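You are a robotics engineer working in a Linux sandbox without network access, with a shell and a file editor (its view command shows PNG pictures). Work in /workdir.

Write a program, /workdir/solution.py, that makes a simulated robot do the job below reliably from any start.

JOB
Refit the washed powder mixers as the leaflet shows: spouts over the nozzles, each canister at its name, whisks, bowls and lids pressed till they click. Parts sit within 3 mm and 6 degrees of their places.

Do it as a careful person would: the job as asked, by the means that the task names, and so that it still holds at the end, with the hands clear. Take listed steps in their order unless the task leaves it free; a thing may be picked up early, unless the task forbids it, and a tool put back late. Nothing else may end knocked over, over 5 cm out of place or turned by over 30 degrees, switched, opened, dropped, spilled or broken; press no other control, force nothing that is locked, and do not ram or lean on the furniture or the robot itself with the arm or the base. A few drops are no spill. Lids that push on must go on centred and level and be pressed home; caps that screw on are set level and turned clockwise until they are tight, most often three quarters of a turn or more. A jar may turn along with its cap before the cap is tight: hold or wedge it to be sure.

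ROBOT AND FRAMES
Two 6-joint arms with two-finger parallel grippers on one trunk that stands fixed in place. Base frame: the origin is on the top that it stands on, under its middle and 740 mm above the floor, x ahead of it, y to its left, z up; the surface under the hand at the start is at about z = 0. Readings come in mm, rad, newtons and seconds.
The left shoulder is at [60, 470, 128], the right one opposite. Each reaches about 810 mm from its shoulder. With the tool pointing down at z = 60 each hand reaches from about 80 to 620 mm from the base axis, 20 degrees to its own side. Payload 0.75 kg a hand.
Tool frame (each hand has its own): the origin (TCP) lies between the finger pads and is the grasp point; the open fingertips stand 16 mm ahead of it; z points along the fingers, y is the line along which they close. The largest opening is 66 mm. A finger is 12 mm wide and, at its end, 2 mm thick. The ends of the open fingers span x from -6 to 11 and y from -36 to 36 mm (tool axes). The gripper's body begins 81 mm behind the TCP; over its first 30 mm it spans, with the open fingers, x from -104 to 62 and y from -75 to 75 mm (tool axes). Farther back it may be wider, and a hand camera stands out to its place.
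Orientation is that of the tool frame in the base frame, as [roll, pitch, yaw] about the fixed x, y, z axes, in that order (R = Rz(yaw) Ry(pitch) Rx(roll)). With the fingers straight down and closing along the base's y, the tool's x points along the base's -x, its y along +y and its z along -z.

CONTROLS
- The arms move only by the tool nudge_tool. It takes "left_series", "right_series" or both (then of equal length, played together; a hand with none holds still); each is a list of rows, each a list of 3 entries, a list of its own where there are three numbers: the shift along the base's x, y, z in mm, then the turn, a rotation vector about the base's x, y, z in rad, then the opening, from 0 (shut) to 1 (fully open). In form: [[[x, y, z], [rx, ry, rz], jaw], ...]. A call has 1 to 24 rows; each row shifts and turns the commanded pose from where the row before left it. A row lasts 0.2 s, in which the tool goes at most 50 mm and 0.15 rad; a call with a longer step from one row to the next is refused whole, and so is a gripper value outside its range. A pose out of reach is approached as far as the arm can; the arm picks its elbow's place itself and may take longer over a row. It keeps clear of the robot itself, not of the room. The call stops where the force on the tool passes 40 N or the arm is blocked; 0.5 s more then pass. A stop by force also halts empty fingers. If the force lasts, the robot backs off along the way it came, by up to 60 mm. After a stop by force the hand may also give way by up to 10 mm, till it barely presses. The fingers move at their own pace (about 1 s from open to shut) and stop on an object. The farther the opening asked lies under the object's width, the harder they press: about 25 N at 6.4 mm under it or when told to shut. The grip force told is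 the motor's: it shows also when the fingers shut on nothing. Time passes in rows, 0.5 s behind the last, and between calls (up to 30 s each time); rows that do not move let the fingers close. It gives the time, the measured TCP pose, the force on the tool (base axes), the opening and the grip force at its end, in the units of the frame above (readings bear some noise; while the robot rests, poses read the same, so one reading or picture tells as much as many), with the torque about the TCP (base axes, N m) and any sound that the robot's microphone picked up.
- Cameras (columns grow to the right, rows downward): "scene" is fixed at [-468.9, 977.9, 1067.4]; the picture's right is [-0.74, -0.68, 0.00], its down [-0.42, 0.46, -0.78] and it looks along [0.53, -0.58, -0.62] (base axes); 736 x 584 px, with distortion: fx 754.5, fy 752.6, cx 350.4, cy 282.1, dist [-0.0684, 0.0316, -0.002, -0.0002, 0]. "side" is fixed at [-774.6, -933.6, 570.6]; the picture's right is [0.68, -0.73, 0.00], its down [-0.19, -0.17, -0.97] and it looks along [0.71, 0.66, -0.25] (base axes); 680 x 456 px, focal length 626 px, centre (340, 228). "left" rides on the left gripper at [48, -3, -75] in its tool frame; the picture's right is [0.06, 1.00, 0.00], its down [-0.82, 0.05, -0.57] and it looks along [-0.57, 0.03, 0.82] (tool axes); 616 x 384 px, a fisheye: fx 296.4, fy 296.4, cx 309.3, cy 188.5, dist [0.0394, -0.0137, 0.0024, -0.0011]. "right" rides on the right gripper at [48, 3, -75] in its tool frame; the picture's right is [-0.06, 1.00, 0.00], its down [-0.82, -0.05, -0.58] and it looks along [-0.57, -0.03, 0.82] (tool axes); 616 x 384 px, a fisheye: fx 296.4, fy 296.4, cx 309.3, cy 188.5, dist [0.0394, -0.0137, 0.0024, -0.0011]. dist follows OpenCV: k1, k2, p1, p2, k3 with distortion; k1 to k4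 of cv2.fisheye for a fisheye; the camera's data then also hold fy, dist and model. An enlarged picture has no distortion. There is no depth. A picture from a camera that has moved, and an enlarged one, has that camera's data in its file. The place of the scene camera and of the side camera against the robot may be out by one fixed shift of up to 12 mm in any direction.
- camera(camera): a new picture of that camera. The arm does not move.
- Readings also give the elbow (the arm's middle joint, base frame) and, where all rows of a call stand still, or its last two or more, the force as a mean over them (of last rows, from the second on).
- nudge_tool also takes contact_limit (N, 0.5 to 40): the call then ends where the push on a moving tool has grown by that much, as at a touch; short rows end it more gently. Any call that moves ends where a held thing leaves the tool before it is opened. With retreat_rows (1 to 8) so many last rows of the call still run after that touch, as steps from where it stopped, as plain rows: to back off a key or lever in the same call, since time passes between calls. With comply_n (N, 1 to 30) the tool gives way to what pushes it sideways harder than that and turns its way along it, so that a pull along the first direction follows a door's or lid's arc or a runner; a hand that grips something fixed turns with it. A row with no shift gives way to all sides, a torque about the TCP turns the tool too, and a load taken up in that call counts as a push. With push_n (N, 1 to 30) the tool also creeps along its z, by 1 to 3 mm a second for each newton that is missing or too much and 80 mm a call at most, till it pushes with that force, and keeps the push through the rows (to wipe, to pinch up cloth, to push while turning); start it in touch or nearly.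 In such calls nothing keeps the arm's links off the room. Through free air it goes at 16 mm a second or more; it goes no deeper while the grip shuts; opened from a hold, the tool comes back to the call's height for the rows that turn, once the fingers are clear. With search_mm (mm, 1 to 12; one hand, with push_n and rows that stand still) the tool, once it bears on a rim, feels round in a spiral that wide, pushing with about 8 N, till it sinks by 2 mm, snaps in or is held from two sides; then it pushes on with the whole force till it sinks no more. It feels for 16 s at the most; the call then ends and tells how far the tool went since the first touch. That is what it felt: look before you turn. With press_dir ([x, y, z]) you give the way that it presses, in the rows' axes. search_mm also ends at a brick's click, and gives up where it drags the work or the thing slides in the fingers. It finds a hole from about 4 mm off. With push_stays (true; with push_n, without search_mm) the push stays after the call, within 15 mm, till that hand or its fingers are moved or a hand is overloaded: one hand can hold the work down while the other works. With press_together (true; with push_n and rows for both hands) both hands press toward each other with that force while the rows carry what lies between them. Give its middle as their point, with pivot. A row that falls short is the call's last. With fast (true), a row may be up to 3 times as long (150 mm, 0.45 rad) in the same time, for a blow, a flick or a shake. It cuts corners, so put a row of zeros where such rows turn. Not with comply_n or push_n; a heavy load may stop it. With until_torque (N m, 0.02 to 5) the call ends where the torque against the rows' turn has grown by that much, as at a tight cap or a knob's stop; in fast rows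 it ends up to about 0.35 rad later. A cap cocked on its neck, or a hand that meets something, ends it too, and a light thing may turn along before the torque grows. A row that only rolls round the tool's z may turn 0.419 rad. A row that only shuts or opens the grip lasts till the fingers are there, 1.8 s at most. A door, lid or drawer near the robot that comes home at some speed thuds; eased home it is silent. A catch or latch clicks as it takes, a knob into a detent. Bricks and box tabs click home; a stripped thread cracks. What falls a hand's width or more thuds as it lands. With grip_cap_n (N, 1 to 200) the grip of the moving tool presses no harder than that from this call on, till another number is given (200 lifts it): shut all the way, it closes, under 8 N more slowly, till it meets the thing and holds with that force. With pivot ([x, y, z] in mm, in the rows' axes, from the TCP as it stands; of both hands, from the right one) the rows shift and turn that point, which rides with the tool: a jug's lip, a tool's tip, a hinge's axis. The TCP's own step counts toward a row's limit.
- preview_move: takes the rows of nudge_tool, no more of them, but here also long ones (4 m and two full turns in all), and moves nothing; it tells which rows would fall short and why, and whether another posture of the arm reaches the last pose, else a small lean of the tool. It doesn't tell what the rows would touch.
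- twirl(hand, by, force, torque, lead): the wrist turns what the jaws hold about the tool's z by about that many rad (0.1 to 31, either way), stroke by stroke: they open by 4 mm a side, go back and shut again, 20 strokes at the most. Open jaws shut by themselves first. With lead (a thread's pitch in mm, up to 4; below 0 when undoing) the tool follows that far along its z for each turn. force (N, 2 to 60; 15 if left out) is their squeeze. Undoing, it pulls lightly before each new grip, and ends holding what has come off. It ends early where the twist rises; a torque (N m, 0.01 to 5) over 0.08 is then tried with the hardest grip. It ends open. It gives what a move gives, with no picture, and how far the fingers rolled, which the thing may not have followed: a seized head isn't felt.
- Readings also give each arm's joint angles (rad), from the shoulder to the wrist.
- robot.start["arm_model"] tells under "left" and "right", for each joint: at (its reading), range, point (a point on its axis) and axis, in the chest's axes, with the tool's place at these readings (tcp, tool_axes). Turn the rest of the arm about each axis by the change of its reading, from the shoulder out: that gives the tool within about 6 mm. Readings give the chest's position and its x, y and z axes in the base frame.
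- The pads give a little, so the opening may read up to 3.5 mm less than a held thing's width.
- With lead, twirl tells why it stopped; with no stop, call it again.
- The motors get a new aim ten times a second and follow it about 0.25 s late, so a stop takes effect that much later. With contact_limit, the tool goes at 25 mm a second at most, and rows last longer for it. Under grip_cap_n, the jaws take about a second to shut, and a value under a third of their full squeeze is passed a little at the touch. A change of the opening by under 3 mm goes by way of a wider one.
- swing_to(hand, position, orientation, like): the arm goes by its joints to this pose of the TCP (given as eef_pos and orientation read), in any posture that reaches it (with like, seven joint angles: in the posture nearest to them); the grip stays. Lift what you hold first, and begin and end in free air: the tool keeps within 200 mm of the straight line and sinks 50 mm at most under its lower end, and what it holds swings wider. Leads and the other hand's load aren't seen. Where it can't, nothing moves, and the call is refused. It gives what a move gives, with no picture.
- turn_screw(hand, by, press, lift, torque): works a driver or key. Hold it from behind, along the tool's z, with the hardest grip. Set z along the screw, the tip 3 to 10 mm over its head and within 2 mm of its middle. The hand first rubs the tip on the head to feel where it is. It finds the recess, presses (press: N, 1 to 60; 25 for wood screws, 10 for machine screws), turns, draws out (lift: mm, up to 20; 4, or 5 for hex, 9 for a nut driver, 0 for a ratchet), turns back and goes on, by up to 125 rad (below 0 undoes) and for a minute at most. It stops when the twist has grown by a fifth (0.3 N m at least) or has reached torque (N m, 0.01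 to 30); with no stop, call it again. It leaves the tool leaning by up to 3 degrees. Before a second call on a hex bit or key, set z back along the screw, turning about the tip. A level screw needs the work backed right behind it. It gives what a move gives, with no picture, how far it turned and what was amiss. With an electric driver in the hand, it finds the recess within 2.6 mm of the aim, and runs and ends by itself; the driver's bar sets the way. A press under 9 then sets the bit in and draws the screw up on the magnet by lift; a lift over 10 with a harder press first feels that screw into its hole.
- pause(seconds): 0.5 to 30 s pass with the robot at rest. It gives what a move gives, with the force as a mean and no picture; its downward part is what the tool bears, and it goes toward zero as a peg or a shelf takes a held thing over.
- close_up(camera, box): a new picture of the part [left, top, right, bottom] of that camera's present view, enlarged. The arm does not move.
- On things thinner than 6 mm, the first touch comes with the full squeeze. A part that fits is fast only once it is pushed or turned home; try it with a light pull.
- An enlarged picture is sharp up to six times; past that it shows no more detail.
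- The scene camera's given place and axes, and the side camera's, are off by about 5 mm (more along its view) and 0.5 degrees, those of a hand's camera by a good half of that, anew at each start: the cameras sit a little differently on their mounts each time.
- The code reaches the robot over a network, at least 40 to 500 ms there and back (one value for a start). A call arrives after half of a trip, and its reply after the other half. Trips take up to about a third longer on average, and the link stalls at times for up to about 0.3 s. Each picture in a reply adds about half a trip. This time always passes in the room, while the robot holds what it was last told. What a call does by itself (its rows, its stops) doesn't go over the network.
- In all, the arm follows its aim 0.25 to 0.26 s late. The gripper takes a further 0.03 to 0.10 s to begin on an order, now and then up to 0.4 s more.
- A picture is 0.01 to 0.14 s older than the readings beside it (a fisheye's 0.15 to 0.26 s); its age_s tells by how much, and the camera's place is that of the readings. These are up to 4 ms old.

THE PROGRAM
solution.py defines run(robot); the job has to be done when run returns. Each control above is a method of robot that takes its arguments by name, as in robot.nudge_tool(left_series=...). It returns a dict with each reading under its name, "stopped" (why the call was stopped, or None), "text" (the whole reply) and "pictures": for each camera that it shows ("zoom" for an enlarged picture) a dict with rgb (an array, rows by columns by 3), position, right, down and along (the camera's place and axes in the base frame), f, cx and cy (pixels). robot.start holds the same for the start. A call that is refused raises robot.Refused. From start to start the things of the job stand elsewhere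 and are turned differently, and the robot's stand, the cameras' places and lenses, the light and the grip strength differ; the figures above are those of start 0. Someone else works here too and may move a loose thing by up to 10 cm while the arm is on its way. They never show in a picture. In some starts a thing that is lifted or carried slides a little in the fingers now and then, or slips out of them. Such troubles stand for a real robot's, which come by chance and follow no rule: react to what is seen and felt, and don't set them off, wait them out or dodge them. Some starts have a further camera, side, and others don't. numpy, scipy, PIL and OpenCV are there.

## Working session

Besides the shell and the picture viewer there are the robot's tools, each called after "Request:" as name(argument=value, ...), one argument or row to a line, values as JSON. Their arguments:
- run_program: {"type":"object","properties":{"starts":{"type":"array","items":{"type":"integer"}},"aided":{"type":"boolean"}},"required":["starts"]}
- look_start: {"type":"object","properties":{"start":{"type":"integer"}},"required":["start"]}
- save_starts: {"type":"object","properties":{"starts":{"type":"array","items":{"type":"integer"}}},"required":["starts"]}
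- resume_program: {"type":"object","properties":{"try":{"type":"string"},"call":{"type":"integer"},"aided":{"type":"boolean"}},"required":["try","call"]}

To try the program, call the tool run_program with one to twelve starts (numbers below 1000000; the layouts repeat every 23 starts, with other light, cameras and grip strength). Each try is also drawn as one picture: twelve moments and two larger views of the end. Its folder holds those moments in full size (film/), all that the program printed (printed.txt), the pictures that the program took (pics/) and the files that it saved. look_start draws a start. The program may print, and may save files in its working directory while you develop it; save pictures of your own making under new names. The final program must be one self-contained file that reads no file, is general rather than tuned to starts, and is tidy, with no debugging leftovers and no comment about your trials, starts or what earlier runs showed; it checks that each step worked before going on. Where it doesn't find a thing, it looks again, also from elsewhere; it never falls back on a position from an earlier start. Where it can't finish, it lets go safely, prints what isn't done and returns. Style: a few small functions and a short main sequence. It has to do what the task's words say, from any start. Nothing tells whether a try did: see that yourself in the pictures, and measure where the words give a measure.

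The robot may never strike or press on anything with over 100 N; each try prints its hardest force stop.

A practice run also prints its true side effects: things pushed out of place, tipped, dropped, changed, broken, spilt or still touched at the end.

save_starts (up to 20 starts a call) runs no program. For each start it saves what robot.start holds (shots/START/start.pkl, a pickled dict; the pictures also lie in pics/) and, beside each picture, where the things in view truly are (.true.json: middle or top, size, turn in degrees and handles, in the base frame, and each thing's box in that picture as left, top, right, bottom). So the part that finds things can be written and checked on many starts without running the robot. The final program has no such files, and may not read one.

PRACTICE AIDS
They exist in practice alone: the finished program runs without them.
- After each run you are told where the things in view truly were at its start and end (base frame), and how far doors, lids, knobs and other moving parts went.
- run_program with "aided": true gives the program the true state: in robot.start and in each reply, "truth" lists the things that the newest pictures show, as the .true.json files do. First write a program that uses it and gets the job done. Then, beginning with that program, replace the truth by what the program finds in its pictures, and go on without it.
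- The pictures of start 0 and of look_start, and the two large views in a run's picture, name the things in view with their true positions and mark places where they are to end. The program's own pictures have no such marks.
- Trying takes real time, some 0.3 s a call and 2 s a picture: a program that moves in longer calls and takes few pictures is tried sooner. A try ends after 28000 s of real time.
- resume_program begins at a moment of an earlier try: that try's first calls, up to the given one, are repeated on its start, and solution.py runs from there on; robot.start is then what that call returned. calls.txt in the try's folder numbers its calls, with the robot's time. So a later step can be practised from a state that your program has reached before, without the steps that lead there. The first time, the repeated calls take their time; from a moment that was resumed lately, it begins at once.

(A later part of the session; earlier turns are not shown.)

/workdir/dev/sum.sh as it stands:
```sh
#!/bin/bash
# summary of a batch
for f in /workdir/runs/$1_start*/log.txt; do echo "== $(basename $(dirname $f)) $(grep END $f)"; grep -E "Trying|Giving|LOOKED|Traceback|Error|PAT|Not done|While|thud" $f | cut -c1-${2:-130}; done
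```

Request:
run_program(
  starts=[47,72,52,54,60,62,65,67,68,55,58,59],
)

```text
start 47: the program ran to its end; ended at 950 s after 424 calls; force stops 0; side effects: none; picture: runs/025_start47/film.png
truly, at the start (base frame, mm): bowl seal middle [294.0, 315.0, 5.0], turned -62.0 degrees; drink nozzle middle [327.0, -162.0, 21.0], turned -81.0 degrees; steam trap middle [514.0, 278.0, 10.0], turned 89.0 degrees; matcha canister middle [330.0, -487.0, 50.0], turned -122.0 degrees; bowl seal middle [436.0, 223.0, 5.0], turned 85.0 degrees; drink nozzle middle [235.0, -189.0, 25.0], turned -167.0 degrees; steam trap middle [64.0, 172.0, 10.0], turned 67.0 degrees; cocoa canister middle [442.0, 425.0, 50.0], turned -176.0 degrees; whisk wheel middle [324.0, 120.0, 13.0], turned -131.0 degrees; mixer bowl middle [366.0, -243.0, 31.0], turned -78.0 degrees; canister lid middle [575.0, -120.0, 14.0], turned -42.0 degrees; whisk wheel middle [552.0, 8.0, 13.0], turned 84.0 degrees; mixer bowl middle [345.0, -357.0, 31.0], turned -88.0 degrees; canister lid middle [535.0, 109.0, 14.0], turned -173.0 degrees; nozzle stand middle [213.0, -182.0, 11.0], turned -79.0 degrees; mixer leaflet middle [686.0, 277.0, 133.0], turned -90.0 degrees
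truly, at the end (base frame, mm): bowl seal middle [315.0, 5.0, 60.0], turned -33.0 degrees; drink nozzle middle [263.0, 5.0, 31.0], turned -179.0 degrees; steam trap middle [315.0, 4.0, 119.0], turned 92.0 degrees; matcha canister middle [390.0, 5.0, 190.0], turned -90.0 degrees; bowl seal middle [315.0, -104.0, 60.0], turned -139.0 degrees; drink nozzle middle [263.0, -106.0, 31.0], turned -43.0 degrees; steam trap middle [315.0, -104.0, 119.0], turned 3.0 degrees; cocoa canister middle [390.0, -105.0, 190.0], turned -90.0 degrees; whisk wheel middle [316.0, 5.0, 79.0], turned -117.0 degrees; mixer bowl middle [301.0, 5.0, 86.0], turned -89.0 degrees; canister lid middle [416.0, -105.0, 247.0], turned 90.0 degrees; whisk wheel middle [315.0, -105.0, 78.0], turned -167.0 degrees; mixer bowl middle [301.0, -105.0, 86.0], turned -90.0 degrees; canister lid middle [416.0, 5.0, 247.0], turned -89.0 degrees; nozzle stand middle [213.0, -182.0, 11.0], turned -79.0 degrees

start 72: the program ran to its end; ended at 1120 s after 480 calls; force stops 0; side effects: none; picture: runs/025_start72/film.png
truly, at the start (base frame, mm): bowl seal middle [100.0, -110.0, 5.0], turned 89.0 degrees; drink nozzle middle [100.0, -109.0, 14.0], turned -14.0 degrees; steam trap middle [548.0, 5.0, 10.0], turned 177.0 degrees; matcha canister middle [325.0, -449.0, 50.0], turned 116.0 degrees; bowl seal middle [245.0, 328.0, 5.0], turned -108.0 degrees; drink nozzle middle [84.0, -221.0, 17.0], turned -133.0 degrees; steam trap middle [201.0, 130.0, 10.0], turned 133.0 degrees; cocoa canister middle [419.0, 393.0, 50.0], turned -117.0 degrees; whisk wheel middle [234.0, -64.0, 13.0], turned 120.0 degrees; mixer bowl middle [364.0, -189.0, 31.0], turned 105.0 degrees; canister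 lid middle [554.0, -229.0, 14.0], turned -11.0 degrees; whisk wheel middle [265.0, 420.0, 13.0], turned -54.0 degrees; mixer bowl middle [371.0, -320.0, 31.0], turned -76.0 degrees; canister lid middle [444.0, 225.0, 14.0], turned 159.0 degrees; nozzle stand middle [255.0, -215.0, 11.0], turned -90.0 degrees
truly, at the end (base frame, mm): bowl seal middle [315.0, -55.0, 60.0], turned 13.0 degrees; drink nozzle middle [262.0, 56.0, 31.0], turned -47.0 degrees; steam trap middle [315.0, -54.0, 119.0], turned -163.0 degrees; matcha canister middle [391.0, 55.0, 190.0], turned -90.0 degrees; bowl seal middle [315.0, 55.0, 60.0], turned -69.0 degrees; drink nozzle middle [263.0, -56.0, 31.0], turned -44.0 degrees; steam trap middle [315.0, 55.0, 119.0], turned -175.0 degrees; cocoa canister middle [390.0, -56.0, 190.0], turned -90.0 degrees; whisk wheel middle [315.0, -55.0, 78.0], turned 94.0 degrees; mixer bowl middle [301.0, 55.0, 86.0], turned -90.0 degrees; canister lid middle [416.0, -56.0, 247.0], turned -91.0 degrees; whisk wheel middle [315.0, 55.0, 78.0], turned -178.0 degrees; mixer bowl middle [301.0, -55.0, 86.0], turned -90.0 degrees; canister lid middle [417.0, 55.0, 247.0], turned -89.0 degrees; nozzle stand middle [255.0, -215.0, 11.0], turned -90.0 degrees

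start 52: the program ran to its end; ended at 1563 s after 614 calls; force stops 0; side effects: none; picture: runs/025_start52/film.png
truly, at the start (base frame, mm): bowl seal middle [217.0, 39.0, 5.0], turned 93.0 degrees; drink nozzle middle [120.0, -138.0, 17.0], turned -43.0 degrees; steam trap middle [548.0, 103.0, 10.0], turned -172.0 degrees; matcha canister middle [351.0, -394.0, 50.0], turned -96.0 degrees; bowl seal middle [284.0, 232.0, 5.0], turned -94.0 degrees; drink nozzle middle [107.0, -182.0, 17.0], turned -7.0 degrees; steam trap middle [507.0, 379.0, 10.0], turned 107.0 degrees; cocoa canister middle [237.0, 495.0, 50.0], turned 3.0 degrees; whisk wheel middle [359.0, 260.0, 13.0], turned 108.0 degrees; mixer bowl middle [355.0, -140.0, 31.0], turned 104.0 degrees; canister lid middle [552.0, -37.0, 14.0], turned -15.0 degrees; whisk wheel middle [188.0, 104.0, 13.0], turned -99.0 degrees; mixer bowl middle [327.0, -270.0, 31.0], turned -83.0 degrees; canister lid middle [373.0, 380.0, 14.0], turned -91.0 degrees; nozzle stand middle [255.0, -165.0, 11.0], turned -90.0 degrees
truly, at the end (base frame, mm): bowl seal middle [315.0, -5.0, 60.0], turned 92.0 degrees; drink nozzle middle [263.0, -6.0, 31.0], turned -110.0 degrees; steam trap middle [548.0, 103.0, 10.0], turned -172.0 degrees; matcha canister middle [351.0, -394.0, 50.0], turned -96.0 degrees; bowl seal middle [315.0, 105.0, 60.0], turned -45.0 degrees; drink nozzle middle [263.0, 106.0, 31.0], turned -106.0 degrees; steam trap middle [507.0, 379.0, 10.0], turned 107.0 degrees; cocoa canister middle [237.0, 495.0, 50.0], turned 3.0 degrees; whisk wheel middle [316.0, 105.0, 79.0], turned 140.0 degrees; mixer bowl middle [195.0, -34.0, 22.0], turned 118.0 degrees; canister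 lid middle [552.0, -37.0, 14.0], turned -15.0 degrees; whisk wheel middle [316.0, -5.0, 79.0], turned 179.0 degrees; mixer bowl middle [301.0, -5.0, 86.0], turned -90.0 degrees; canister lid middle [373.0, 380.0, 14.0], turned -91.0 degrees; mixer leaflet middle [680.0, 409.0, 133.0], turned -92.0 degrees; nozzle stand middle [255.0, -165.0, 11.0], turned -90.0 degrees

start 54: the program ran to its end; ended at 1308 s after 539 calls; force stops 0; side effects: none; picture: runs/025_start54/film.png
truly, at the start (base frame, mm): bowl seal middle [335.0, 375.0, 5.0], turned 35.0 degrees; drink nozzle middle [201.0, -85.0, 17.0], turned -171.0 degrees; steam trap middle [204.0, 79.0, 10.0], turned -175.0 degrees; matcha canister middle [394.0, -412.0, 50.0], turned 74.0 degrees; bowl seal middle [579.0, 66.0, 5.0], turned -177.0 degrees; drink nozzle middle [124.0, -209.0, 17.0], turned -148.0 degrees; steam trap middle [465.0, 383.0, 10.0], turned 3.0 degrees; cocoa canister middle [333.0, 455.0, 50.0], turned -92.0 degrees; whisk wheel middle [295.0, 165.0, 13.0], turned -164.0 degrees; mixer bowl middle [359.0, -174.0, 31.0], turned 179.0 degrees; canister lid middle [590.0, -43.0, 14.0], turned 34.0 degrees; whisk wheel middle [362.0, 228.0, 13.0], turned 137.0 degrees; mixer bowl middle [403.0, -302.0, 31.0], turned -96.0 degrees; canister lid middle [505.0, 239.0, 14.0], turned -1.0 degrees; nozzle stand middle [255.0, -215.0, 11.0], turned -90.0 degrees
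truly, at the end (base frame, mm): bowl seal middle [315.0, 55.0, 60.0], turned -32.0 degrees; drink nozzle middle [262.0, -55.0, 31.0], turned -97.0 degrees; steam trap middle [315.0, -56.0, 119.0], turned -165.0 degrees; matcha canister middle [391.0, 54.0, 190.0], turned -90.0 degrees; bowl seal middle [315.0, -55.0, 60.0], turned 33.0 degrees; drink nozzle middle [263.0, 56.0, 31.0], turned 81.0 degrees; steam trap middle [315.0, 55.0, 119.0], turned -9.0 degrees; cocoa canister middle [391.0, -56.0, 190.0], turned -90.0 degrees; whisk wheel middle [315.0, -55.0, 79.0], turned -98.0 degrees; mixer bowl middle [301.0, 55.0, 86.0], turned -90.0 degrees; canister lid middle [417.0, -55.0, 247.0], turned -90.0 degrees; whisk wheel middle [316.0, 55.0, 79.0], turned 176.0 degrees; mixer bowl middle [301.0, -55.0, 86.0], turned -90.0 degrees; canister lid middle [417.0, 54.0, 247.0], turned 90.0 degrees; nozzle stand middle [255.0, -215.0, 11.0], turned -90.0 degrees; mixer leaflet middle [661.0, 340.0, 133.0], turned -91.0 degrees

start 60: the program ran to its end; ended at 1112 s after 461 calls; force stops 0; side effects: none; picture: runs/025_start60/film.png
truly, at the start (base frame, mm): bowl seal middle [277.0, 226.0, 5.0], turned -173.0 degrees; drink nozzle middle [162.0, -64.0, 17.0], turned 9.0 degrees; steam trap middle [469.0, 388.0, 10.0], turned -93.0 degrees; matcha canister middle [194.0, -380.0, 50.0], turned -19.0 degrees; bowl seal middle [216.0, 254.0, 5.0], turned -176.0 degrees; drink nozzle middle [183.0, -257.0, 17.0], turned 13.0 degrees; steam trap middle [351.0, 383.0, 10.0], turned -108.0 degrees; cocoa canister middle [253.0, 416.0, 50.0], turned 175.0 degrees; whisk wheel middle [470.0, 15.0, 13.0], turned 124.0 degrees; mixer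 bowl middle [330.0, -115.0, 31.0], turned 103.0 degrees; canister lid middle [496.0, -123.0, 14.0], turned 0.0 degrees; whisk wheel middle [38.0, 203.0, 13.0], turned -145.0 degrees; mixer bowl middle [344.0, -251.0, 31.0], turned -83.0 degrees; canister lid middle [431.0, 227.0, 14.0], turned 98.0 degrees; nozzle stand middle [205.0, -165.0, 11.0], turned -90.0 degrees
truly, at the end (base frame, mm): bowl seal middle [265.0, -5.0, 60.0], turned -155.0 degrees; drink nozzle middle [212.0, 105.0, 31.0], turned -91.0 degrees; steam trap middle [265.0, 105.0, 119.0], turned -58.0 degrees; matcha canister middle [341.0, 105.0, 190.0], turned -90.0 degrees; bowl seal middle [265.0, 105.0, 60.0], turned -113.0 degrees; drink nozzle middle [214.0, -6.0, 31.0], turned 113.0 degrees; steam trap middle [265.0, -5.0, 119.0], turned -106.0 degrees; cocoa canister middle [340.0, -5.0, 190.0], turned -90.0 degrees; whisk wheel middle [266.0, -5.0, 79.0], turned 138.0 degrees; mixer bowl middle [251.0, 105.0, 86.0], turned -90.0 degrees; canister lid middle [367.0, -5.0, 247.0], turned -89.0 degrees; whisk wheel middle [265.0, 105.0, 79.0], turned -51.0 degrees; mixer bowl middle [251.0, -5.0, 86.0], turned -90.0 degrees; canister lid middle [368.0, 105.0, 247.0], turned -90.0 degrees; mixer leaflet middle [631.0, 371.0, 133.0], turned -89.0 degrees

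start 62: the program ran to its end; ended at 1093 s after 439 calls; force stops 0; side effects: none; picture: runs/025_start62/film.png
truly, at the start (base frame, mm): bowl seal middle [404.0, 312.0, 5.0], turned 152.0 degrees; drink nozzle middle [242.0, -78.0, 10.0], turned 77.0 degrees; steam trap middle [572.0, 35.0, 10.0], turned 146.0 degrees; matcha canister middle [311.0, -375.0, 50.0], turned -1.0 degrees; bowl seal middle [198.0, 39.0, 5.0], turned -113.0 degrees; drink nozzle middle [233.0, -276.0, 10.0], turned -137.0 degrees; steam trap middle [104.0, 107.0, 10.0], turned 179.0 degrees; cocoa canister middle [301.0, 509.0, 50.0], turned 136.0 degrees; whisk wheel middle [416.0, 214.0, 13.0], turned 85.0 degrees; mixer bowl middle [347.0, -112.0, 31.0], turned -164.0 degrees; canister lid middle [565.0, -133.0, 14.0], turned -80.0 degrees; whisk wheel middle [283.0, 302.0, 13.0], turned 148.0 degrees; mixer bowl middle [429.0, -267.0, 31.0], turned -79.0 degrees; canister lid middle [471.0, 408.0, 14.0], turned 58.0 degrees; nozzle stand middle [224.0, -205.0, 11.0], turned -76.0 degrees
truly, at the end (base frame, mm): bowl seal middle [315.0, 105.0, 60.0], turned 179.0 degrees; drink nozzle middle [263.0, 105.0, 31.0], turned -127.0 degrees; steam trap middle [315.0, -4.0, 119.0], turned 135.0 degrees; matcha canister middle [390.0, 105.0, 190.0], turned -90.0 degrees; bowl seal middle [315.0, -5.0, 60.0], turned -151.0 degrees; drink nozzle middle [263.0, -4.0, 31.0], turned -1.0 degrees; steam trap middle [315.0, 106.0, 119.0], turned -116.0 degrees; cocoa canister middle [390.0, -4.0, 190.0], turned -90.0 degrees; whisk wheel middle [315.0, -5.0, 79.0], turned -134.0 degrees; mixer bowl middle [301.0, 105.0, 86.0], turned -90.0 degrees; canister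 lid middle [416.0, -4.0, 247.0], turned -90.0 degrees; whisk wheel middle [316.0, 105.0, 79.0], turned 171.0 degrees; mixer bowl middle [301.0, -5.0, 86.0], turned -88.0 degrees; canister lid middle [416.0, 106.0, 247.0], turned 90.0 degrees; nozzle stand middle [224.0, -205.0, 11.0], turned -76.0 degrees

start 65: the program did not end by itself; ended at 873 s after 354 calls; force stops 0; side effects: mix canister1 is still touched; picture: runs/025_start65/film.png
truly, at the start (base frame, mm): bowl seal middle [242.0, 168.0, 5.0], turned 76.0 degrees; drink nozzle middle [259.0, -115.0, 17.0], turned 79.0 degrees; steam trap middle [563.0, -14.0, 10.0], turned -157.0 degrees; matcha canister middle [362.0, -449.0, 50.0], turned 77.0 degrees; bowl seal middle [109.0, 232.0, 5.0], turned -132.0 degrees; drink nozzle middle [159.0, -159.0, 17.0], turned 47.0 degrees; steam trap middle [268.0, 271.0, 10.0], turned 24.0 degrees; cocoa canister middle [282.0, 463.0, 50.0], turned -46.0 degrees; whisk wheel middle [529.0, 126.0, 13.0], turned 144.0 degrees; mixer bowl middle [363.0, -196.0, 31.0], turned -82.0 degrees; canister lid middle [539.0, -224.0, 14.0], turned -34.0 degrees; whisk wheel middle [153.0, 103.0, 13.0], turned -8.0 degrees; mixer bowl middle [351.0, -302.0, 31.0], turned -166.0 degrees; canister lid middle [449.0, 368.0, 14.0], turned -160.0 degrees; nozzle stand middle [255.0, -215.0, 11.0], turned -90.0 degrees
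truly, at the end (base frame, mm): bowl seal middle [315.0, -54.0, 60.0], turned -5.0 degrees; drink nozzle middle [264.0, 55.0, 31.0], turned 149.0 degrees; steam trap middle [315.0, -55.0, 119.0], turned 81.0 degrees; matcha canister middle [391.0, 56.0, 190.0], turned -90.0 degrees; bowl seal middle [315.0, 55.0, 60.0], turned -54.0 degrees; drink nozzle middle [264.0, -55.0, 31.0], turned 163.0 degrees; steam trap middle [315.0, 55.0, 119.0], turned 46.0 degrees; cocoa canister middle [386.0, -47.0, 238.0], turned -89.0 degrees; whisk wheel middle [315.0, 55.0, 78.0], turned -114.0 degrees; mixer bowl middle [301.0, 55.0, 86.0], turned -89.0 degrees; canister lid middle [539.0, -224.0, 14.0], turned -34.0 degrees; whisk wheel middle [315.0, -55.0, 79.0], turned -87.0 degrees; mixer bowl middle [301.0, -55.0, 86.0], turned -90.0 degrees; canister lid middle [449.0, 368.0, 14.0], turned -160.0 degrees; nozzle stand middle [255.0, -215.0, 11.0], turned -90.0 degrees

start 67: the program ran to its end; ended at 1436 s after 562 calls; force stops 0; side effects: none; picture: runs/025_start67/film.png
truly, at the start (base frame, mm): bowl seal middle [82.0, -31.0, 5.0], turned 8.0 degrees; drink nozzle middle [156.0, -109.0, 17.0], turned 110.0 degrees; steam trap middle [22.0, 260.0, 10.0], turned -88.0 degrees; matcha canister middle [370.0, -370.0, 50.0], turned 87.0 degrees; bowl seal middle [143.0, 187.0, 5.0], turned 137.0 degrees; drink nozzle middle [74.0, -108.0, 17.0], turned -79.0 degrees; steam trap middle [536.0, 16.0, 10.0], turned -41.0 degrees; cocoa canister middle [412.0, 527.0, 50.0], turned -128.0 degrees; whisk wheel middle [153.0, 32.0, 13.0], turned -117.0 degrees; mixer bowl middle [319.0, -135.0, 31.0], turned 171.0 degrees; canister lid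 middle [464.0, -162.0, 14.0], turned -137.0 degrees; whisk wheel middle [481.0, 114.0, 13.0], turned 64.0 degrees; mixer bowl middle [302.0, -273.0, 31.0], turned -180.0 degrees; canister lid middle [443.0, 336.0, 14.0], turned -36.0 degrees; mixer leaflet middle [629.0, 395.0, 133.0], turned -90.0 degrees; nozzle stand middle [205.0, -165.0, 11.0], turned -90.0 degrees
truly, at the end (base frame, mm): bowl seal middle [265.0, -5.0, 60.0], turned -128.0 degrees; drink nozzle middle [213.0, -6.0, 31.0], turned -147.0 degrees; steam trap middle [265.0, 105.0, 119.0], turned -5.0 degrees; matcha canister middle [340.0, 105.0, 190.0], turned -90.0 degrees; bowl seal middle [265.0, 105.0, 60.0], turned -158.0 degrees; drink nozzle middle [214.0, 105.0, 31.0], turned 11.0 degrees; steam trap middle [265.0, -5.0, 119.0], turned -136.0 degrees; cocoa canister middle [340.0, -6.0, 190.0], turned -90.0 degrees; whisk wheel middle [266.0, -5.0, 79.0], turned 163.0 degrees; mixer bowl middle [251.0, 105.0, 86.0], turned -90.0 degrees; canister lid middle [366.0, -6.0, 247.0], turned 90.0 degrees; whisk wheel middle [265.0, 105.0, 78.0], turned 105.0 degrees; mixer bowl middle [251.0, -5.0, 86.0], turned -90.0 degrees; canister lid middle [366.0, 105.0, 247.0], turned -90.0 degrees; mixer leaflet middle [629.0, 395.0, 133.0], turned -90.0 degrees

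start 68: the program ran to its end; ended at 1184 s after 512 calls; force stops 0; side effects: none; picture: runs/025_start68/film.png
truly, at the start (base frame, mm): bowl seal middle [326.0, 386.0, 5.0], turned 119.0 degrees; drink nozzle middle [200.0, -80.0, 17.0], turned -49.0 degrees; steam trap middle [319.0, 252.0, 10.0], turned -57.0 degrees; matcha canister middle [251.0, -369.0, 50.0], turned -62.0 degrees; bowl seal middle [122.0, 125.0, 5.0], turned 50.0 degrees; drink nozzle middle [142.0, -50.0, 25.0], turned 97.0 degrees; steam trap middle [503.0, 155.0, 10.0], turned -68.0 degrees; cocoa canister middle [311.0, 514.0, 50.0], turned -89.0 degrees; whisk wheel middle [143.0, 194.0, 13.0], turned 139.0 degrees; mixer bowl middle [381.0, -125.0, 31.0], turned -22.0 degrees; canister lid middle [556.0, 37.0, 14.0], turned 145.0 degrees; whisk wheel middle [137.0, 268.0, 13.0], turned -68.0 degrees; mixer bowl middle [265.0, -211.0, 31.0], turned -105.0 degrees; canister lid middle [441.0, 297.0, 14.0], turned 6.0 degrees; nozzle stand middle [124.0, -41.0, 11.0], turned -108.0 degrees
truly, at the end (base frame, mm): bowl seal middle [265.0, 105.0, 60.0], turned -169.0 degrees; drink nozzle middle [214.0, -6.0, 31.0], turned 58.0 degrees; steam trap middle [265.0, 105.0, 119.0], turned -38.0 degrees; matcha canister middle [340.0, 105.0, 190.0], turned -90.0 degrees; bowl seal middle [265.0, -5.0, 60.0], turned 123.0 degrees; drink nozzle middle [214.0, 104.0, 31.0], turned -3.0 degrees; steam trap middle [265.0, -4.0, 119.0], turned -85.0 degrees; cocoa canister middle [340.0, -6.0, 190.0], turned -90.0 degrees; whisk wheel middle [265.0, -5.0, 78.0], turned -144.0 degrees; mixer bowl middle [251.0, 105.0, 86.0], turned -89.0 degrees; canister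 lid middle [366.0, -6.0, 247.0], turned 90.0 degrees; whisk wheel middle [265.0, 105.0, 78.0], turned -160.0 degrees; mixer bowl middle [251.0, -5.0, 86.0], turned -90.0 degrees; canister lid middle [366.0, 105.0, 247.0], turned 90.0 degrees; mixer leaflet middle [630.0, 427.0, 133.0], turned -90.0 degrees

start 55: the program ran to its end; ended at 1151 s after 439 calls; force stops 0; side effects: none; picture: runs/025_start55/film.png
truly, at the start (base frame, mm): bowl seal middle [144.0, 3.0, 5.0], turned -54.0 degrees; drink nozzle middle [186.0, -130.0, 25.0], turned 134.0 degrees; steam trap middle [622.0, -28.0, 10.0], turned -144.0 degrees; matcha canister middle [276.0, -463.0, 50.0], turned 96.0 degrees; bowl seal middle [224.0, 75.0, 5.0], turned -152.0 degrees; drink nozzle middle [216.0, -312.0, 17.0], turned 43.0 degrees; steam trap middle [353.0, 200.0, 10.0], turned -35.0 degrees; cocoa canister middle [377.0, 387.0, 50.0], turned -108.0 degrees; whisk wheel middle [228.0, -54.0, 13.0], turned 77.0 degrees; mixer bowl middle [350.0, -190.0, 31.0], turned -84.0 degrees; canister lid middle [529.0, -262.0, 14.0], turned -100.0 degrees; whisk wheel middle [220.0, 322.0, 13.0], turned 122.0 degrees; mixer bowl middle [319.0, -287.0, 31.0], turned -78.0 degrees; canister lid middle [514.0, 217.0, 14.0], turned 8.0 degrees; mixer leaflet middle [679.0, 331.0, 133.0], turned -87.0 degrees; nozzle stand middle [165.0, -166.0, 11.0], turned -85.0 degrees
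truly, at the end (base frame, mm): bowl seal middle [315.0, -54.0, 60.0], turned -140.0 degrees; drink nozzle middle [263.0, 56.0, 31.0], turned 69.0 degrees; steam trap middle [314.0, -55.0, 119.0], turned 121.0 degrees; matcha canister middle [391.0, 56.0, 190.0], turned -90.0 degrees; bowl seal middle [315.0, 55.0, 60.0], turned -125.0 degrees; drink nozzle middle [263.0, -56.0, 31.0], turned -178.0 degrees; steam trap middle [316.0, 55.0, 119.0], turned -23.0 degrees; cocoa canister middle [391.0, -55.0, 190.0], turned -90.0 degrees; whisk wheel middle [315.0, -55.0, 78.0], turned 66.0 degrees; mixer bowl middle [302.0, 51.0, 86.0], turned -71.0 degrees; canister lid middle [418.0, -55.0, 247.0], turned -90.0 degrees; whisk wheel middle [315.0, 55.0, 78.0], turned -167.0 degrees; mixer bowl middle [301.0, -55.0, 86.0], turned -90.0 degrees; canister lid middle [418.0, 56.0, 247.0], turned 90.0 degrees

start 58: the program did not end by itself; ended at 982 s after 399 calls; force stops 0; side effects: mix lid0 is still touched; picture: runs/025_start58/film.png
truly, at the start (base frame, mm): bowl seal middle [229.0, 73.0, 5.0], turned -113.0 degrees; drink nozzle middle [203.0, -83.0, 17.0], turned -169.0 degrees; steam trap middle [199.0, -13.0, 10.0], turned 31.0 degrees; matcha canister middle [282.0, -362.0, 50.0], turned 125.0 degrees; bowl seal middle [118.0, 234.0, 5.0], turned 49.0 degrees; drink nozzle middle [125.0, -163.0, 17.0], turned 165.0 degrees; steam trap middle [212.0, 436.0, 10.0], turned -172.0 degrees; cocoa canister middle [362.0, 497.0, 50.0], turned 113.0 degrees; whisk wheel middle [158.0, 141.0, 13.0], turned 147.0 degrees; mixer bowl middle [408.0, -132.0, 31.0], turned -54.0 degrees; canister lid middle [544.0, -232.0, 14.0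], turned -161.0 degrees; whisk wheel middle [440.0, 217.0, 13.0], turned 157.0 degrees; mixer bowl middle [365.0, -233.0, 31.0], turned -84.0 degrees; canister lid middle [519.0, 293.0, 14.0], turned 6.0 degrees; nozzle stand middle [255.0, -165.0, 11.0], turned -90.0 degrees
truly, at the end (base frame, mm): bowl seal middle [315.0, -5.0, 60.0], turned -96.0 degrees; drink nozzle middle [262.0, 105.0, 31.0], turned -103.0 degrees; steam trap middle [315.0, -6.0, 119.0], turned 22.0 degrees; matcha canister middle [390.0, 105.0, 190.0], turned -90.0 degrees; bowl seal middle [315.0, 105.0, 60.0], turned 112.0 degrees; drink nozzle middle [264.0, -6.0, 31.0], turned -93.0 degrees; steam trap middle [315.0, 105.0, 119.0], turned -163.0 degrees; cocoa canister middle [390.0, -5.0, 190.0], turned -90.0 degrees; whisk wheel middle [315.0, -5.0, 78.0], turned -132.0 degrees; mixer bowl middle [301.0, 105.0, 86.0], turned -89.0 degrees; canister lid middle [416.0, -5.0, 249.0], turned 91.0 degrees; whisk wheel middle [315.0, 105.0, 78.0], turned -63.0 degrees; mixer bowl middle [301.0, -5.0, 86.0], turned -90.0 degrees; canister lid middle [417.0, 105.0, 247.0], turned -90.0 degrees; nozzle stand middle [255.0, -165.0, 11.0], turned -90.0 degrees; mixer leaflet middle [684.0, 412.0, 133.0], turned -90.0 degrees

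start 59: the program ran to its end; ended at 1367 s after 578 calls; force stops 0; side effects: mix bowl0 is still touched; picture: runs/025_start59/film.png
truly, at the start (base frame, mm): bowl seal middle [118.0, -143.0, 5.0], turned 119.0 degrees; drink nozzle middle [244.0, -173.0, 25.0], turned 85.0 degrees; steam trap middle [202.0, 495.0, 10.0], turned 145.0 degrees; matcha canister middle [452.0, -311.0, 50.0], turned 0.0 degrees; bowl seal middle [121.0, 111.0, 5.0], turned 3.0 degrees; drink nozzle middle [219.0, -92.0, 17.0], turned 162.0 degrees; steam trap middle [262.0, 258.0, 10.0], turned -96.0 degrees; cocoa canister middle [297.0, 373.0, 50.0], turned 82.0 degrees; whisk wheel middle [185.0, 119.0, 13.0], turned 115.0 degrees; mixer bowl middle [342.0, -113.0, 31.0], turned 65.0 degrees; canister lid middle [542.0, -50.0, 14.0], turned 92.0 degrees; whisk wheel middle [45.0, 334.0, 13.0], turned 108.0 degrees; mixer bowl middle [347.0, -214.0, 31.0], turned -100.0 degrees; canister lid middle [446.0, 309.0, 14.0], turned 13.0 degrees; nozzle stand middle [238.0, -178.0, 11.0], turned -87.0 degrees
truly, at the end (base frame, mm): bowl seal middle [265.0, -5.0, 60.0], turned 39.0 degrees; drink nozzle middle [213.0, -5.0, 31.0], turned -151.0 degrees; steam trap middle [202.0, 495.0, 10.0], turned 145.0 degrees; matcha canister middle [452.0, -311.0, 50.0], turned 0.0 degrees; bowl seal middle [265.0, 105.0, 60.0], turned 76.0 degrees; drink nozzle middle [212.0, 105.0, 31.0], turned -124.0 degrees; steam trap middle [262.0, 258.0, 10.0], turned -96.0 degrees; cocoa canister middle [297.0, 373.0, 50.0], turned 82.0 degrees; whisk wheel middle [265.0, -5.0, 78.0], turned 150.0 degrees; mixer bowl middle [67.0, -41.0, 29.0], turned 0.0 degrees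; canister lid middle [542.0, -50.0, 14.0], turned 92.0 degrees; whisk wheel middle [265.0, 105.0, 79.0], turned 179.0 degrees; mixer bowl middle [251.0, -5.0, 86.0], turned -90.0 degrees; canister lid middle [446.0, 309.0, 14.0], turned 13.0 degrees; mixer leaflet middle [627.0, 320.0, 133.0], turned -93.0 degrees; nozzle stand middle [237.0, -178.0, 11.0], turned -87.0 degrees
```

```bash
cd /workdir; dev/sum.sh 025 150; for s in 65 58; do echo; tail -n 5 runs/025_start$s/log.txt | cut -c1-200; tail -n 12 runs/025_start$s/printed.txt | cut -c1-200; tail -n 3 runs/025_start$s/calls.txt; done
```

```text
== 025_start47 END real 995 cpu 96 calls 424
== 025_start52 END real 1242 cpu 72 calls 614
  PAT [-16.5 -2.0 11.8]
Trying again: the nozzle does not go home
Trying again: the hand was stopped on its way: stopped in row 8 (left hand): the held thing left the tool; the commanded pose is now the measured one
  LOOKED FOR bowl None
Trying again: a bowl cannot be found
  LOOKED FOR bowl None
Trying again: a bowl cannot be found
  LOOKED FOR bowl None
Trying again: a bowl cannot be found
  LOOKED FOR bowl None
Trying again: a bowl cannot be found
  LOOKED FOR bowl None
Trying again: a bowl cannot be found
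  LOOKED FOR bowl None
Trying again: a bowl cannot be found
  LOOKED FOR bowl None
Trying again: a bowl cannot be found
  LOOKED FOR bowl None
Trying again: a bowl cannot be found
  LOOKED FOR bowl None
Trying again: a bowl cannot be found
Giving up: the bowl could not be fitted
Not done: 1 bowl still to be fitted
Not done: 2 steam trap still to be fitted
Not done: 1 matcha canister still to be fitted
Not done: 1 cocoa canister still to be fitted
Not done: 2 lid still to be fitted
== 025_start54 END real 1256 cpu 114 calls 539
Trying again: the nozzle does not go home
== 025_start55 END real 1130 cpu 101 calls 439
== 025_start58 
== 025_start59 END real 1206 cpu 71 calls 578
Trying again: the hand was stopped on its way: stopped in row 18 (left hand): the held thing left the tool; the commanded pose is now the measured one
  LOOKED FOR bowl ('[70.3 -34.3 -1.6]', '[0.0 0.0 1.0]', np.float64(0.15156783217549888))
Trying again: the bowl is not where it was
  LOOKED FOR bowl None
Trying again: a bowl cannot be found
  LOOKED FOR bowl None
Trying again: a bowl cannot be found
  LOOKED FOR bowl None
Trying again: a bowl cannot be found
  LOOKED FOR bowl ('[72.1 -54.2 -4.0]', '[0.0 -0.0 1.0]', np.float64(0.17559237173205441))
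Trying again: the bowl is not where it was
  LOOKED FOR bowl ('[73.3 -54.3 -4.2]', '[0.0 -0.0 1.0]', np.float64(0.1750945780066539))
Trying again: the bowl is not where it was
  LOOKED FOR bowl None
Trying again: a bowl cannot be found
  LOOKED FOR bowl None
Trying again: a bowl cannot be found
  LOOKED FOR bowl ('[72.8 -54.9 -4.3]', '[0.0 -0.0 1.0]', np.float64(0.17920032542257766))
Trying again: the bowl is not where it was
Giving up: the bowl could not be fitted
Not done: 1 bowl still to be fitted
Not done: 2 steam trap still to be fitted
Not done: 1 matcha canister still to be fitted
Not done: 1 cocoa canister still to be fitted
Not done: 2 lid still to be fitted
== 025_start60 END real 1144 cpu 106 calls 461
Trying again: the hand was stopped: stopped in row 7 (left hand): the held thing left the tool; the commanded pose is now the measured one
Trying again: the hand was stopped on its way: row 8 (row 8: the arm is stretched; short by 17.0 mm and 0.105 rad)
== 025_start62 END real 1113 cpu 103 calls 439
== 025_start65 
Trying again: the hand was stopped: stopped in row 9 (left hand): the held thing left the tool; the commanded pose is now the measured one
Trying again: the nozzle is not where it was
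  LOOKED FOR nozzle ('[206.6 -87.5 0.3]', '[0.0 0.0 1.0]', np.float64(0.4021596666466622))
== 025_start67 END real 1306 cpu 106 calls 562
Trying again: the bowl did not come up
  LOOKED FOR bowl ('[127.7 -79.4 -0.2]', '[0.0 -0.0 1.0]', np.float64(0.5554782582574004))
Trying again: the matcha canister is not where it was
  LOOKED FOR matcha canister ('[345.1 -370.7 -3.4]', '[-0.0 0.0 1.0]', np.float64(0.3817367198240625))
Trying again: the hand was stopped on its way: row 7 (row 7: the arm is stretched; short by 6.0 mm and 0.052 rad)
Trying again: the hand was stopped on its way: row 10 (row 10: the arm is stretched; short by 7.0 mm and 0.052 rad)
Trying again: the hand was stopped on its way: row 3 (row 3: the arm is stretched; short by 14.0 mm and 0.105 rad)
== 025_start68 END real 1156 cpu 96 calls 512
Trying again: the seal is not where it was
  LOOKED FOR seal ('[385.0 388.4 0.5]', '[0.0 -0.0 1.0]', np.float64(0.49793332008535646))
  PAT [-15.8 -0.9 5.0]
Trying again: the hand was stopped on its way: row 9 (row 9: the arm is stretched; short by 5.0 mm and 0.052 rad)
Trying again: the hand was stopped on its way: row 10 (row 10: the arm is stretched; short by 7.0 mm and 0.052 rad)
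Trying again: the hand was stopped on its way: row 8 (row 8: the arm is stretched; short by 7.0 mm and 0.052 rad)
== 025_start72 END real 1122 cpu 114 calls 480

  settle 12.0,-18.8/0.6 3.0,-4.7/1.3 0.7,2.0/0.1
  gap 54.9 25.2 [-0.5 1.6 3.7 0.5 -0.2 0.2]
  held 352 sup 0.74 960 [0.7 0.9 2.1 0.4 -0.2 -0.1] 2 gap 54.9
  turn cost 0.2
  held 354 sup 0.79 955 [0.0 0.1 0.0 0.1 0.0 -0.0] 2 gap 54.9
352 866.6 s close_up
353 872.1 s nudge_tool
354 872.4 s close_up

  settle 1.3,-9.2/0.6 1.8,2.4/0.3 0.9,0.9/0.2 1.2,0.2/0.7 0.5,2.1/0.3
   over [-0.5 -0.1 8.2 -0.2 -0.2 0.1] F [-0.8 -1.5 -1.1] gap 12.9
   down [-0.2 0.0 4.1 0.3 -0.5 -0.1] F [2.9 7.2 2.0] gap 12.9
   push [0.4 0.1 0.3 1.0 -1.3 0.1] F [3.7 8.4 5.7] gap 12.9
  held 399 sup 0.92 157 [-0.3 -0.2 -0.0 -0.4 0.7 -0.1] 2 gap 12.9
397 979.7 s nudge_tool
398 981.9 s nudge_tool
399 982.2 s camera
```

```bash
cd /workdir; wc -l dev/src/*.py; free -m
```

```text
  106 dev/src/a_geom.py
  130 dev/src/b_shape.py
   61 dev/src/c_models.py
  128 dev/src/d_view.py
  183 dev/src/e_arm.py
   76 dev/src/f_gauge.py
  180 dev/src/g_room.py
   30 dev/src/h_start.py
  101 dev/src/i_kinds.py
  116 dev/src/j_plan.py
   61 dev/src/k_bench.py
  173 dev/src/l_find.py
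   89 dev/src/l_survey.py
  261 dev/src/m_work.py
  114 dev/src/n_main.py
 1809 total
               total        used        free      shared  buff/cache   available
Mem:            3984         371        3218          13         630        3613
Swap:              0           0           0
```

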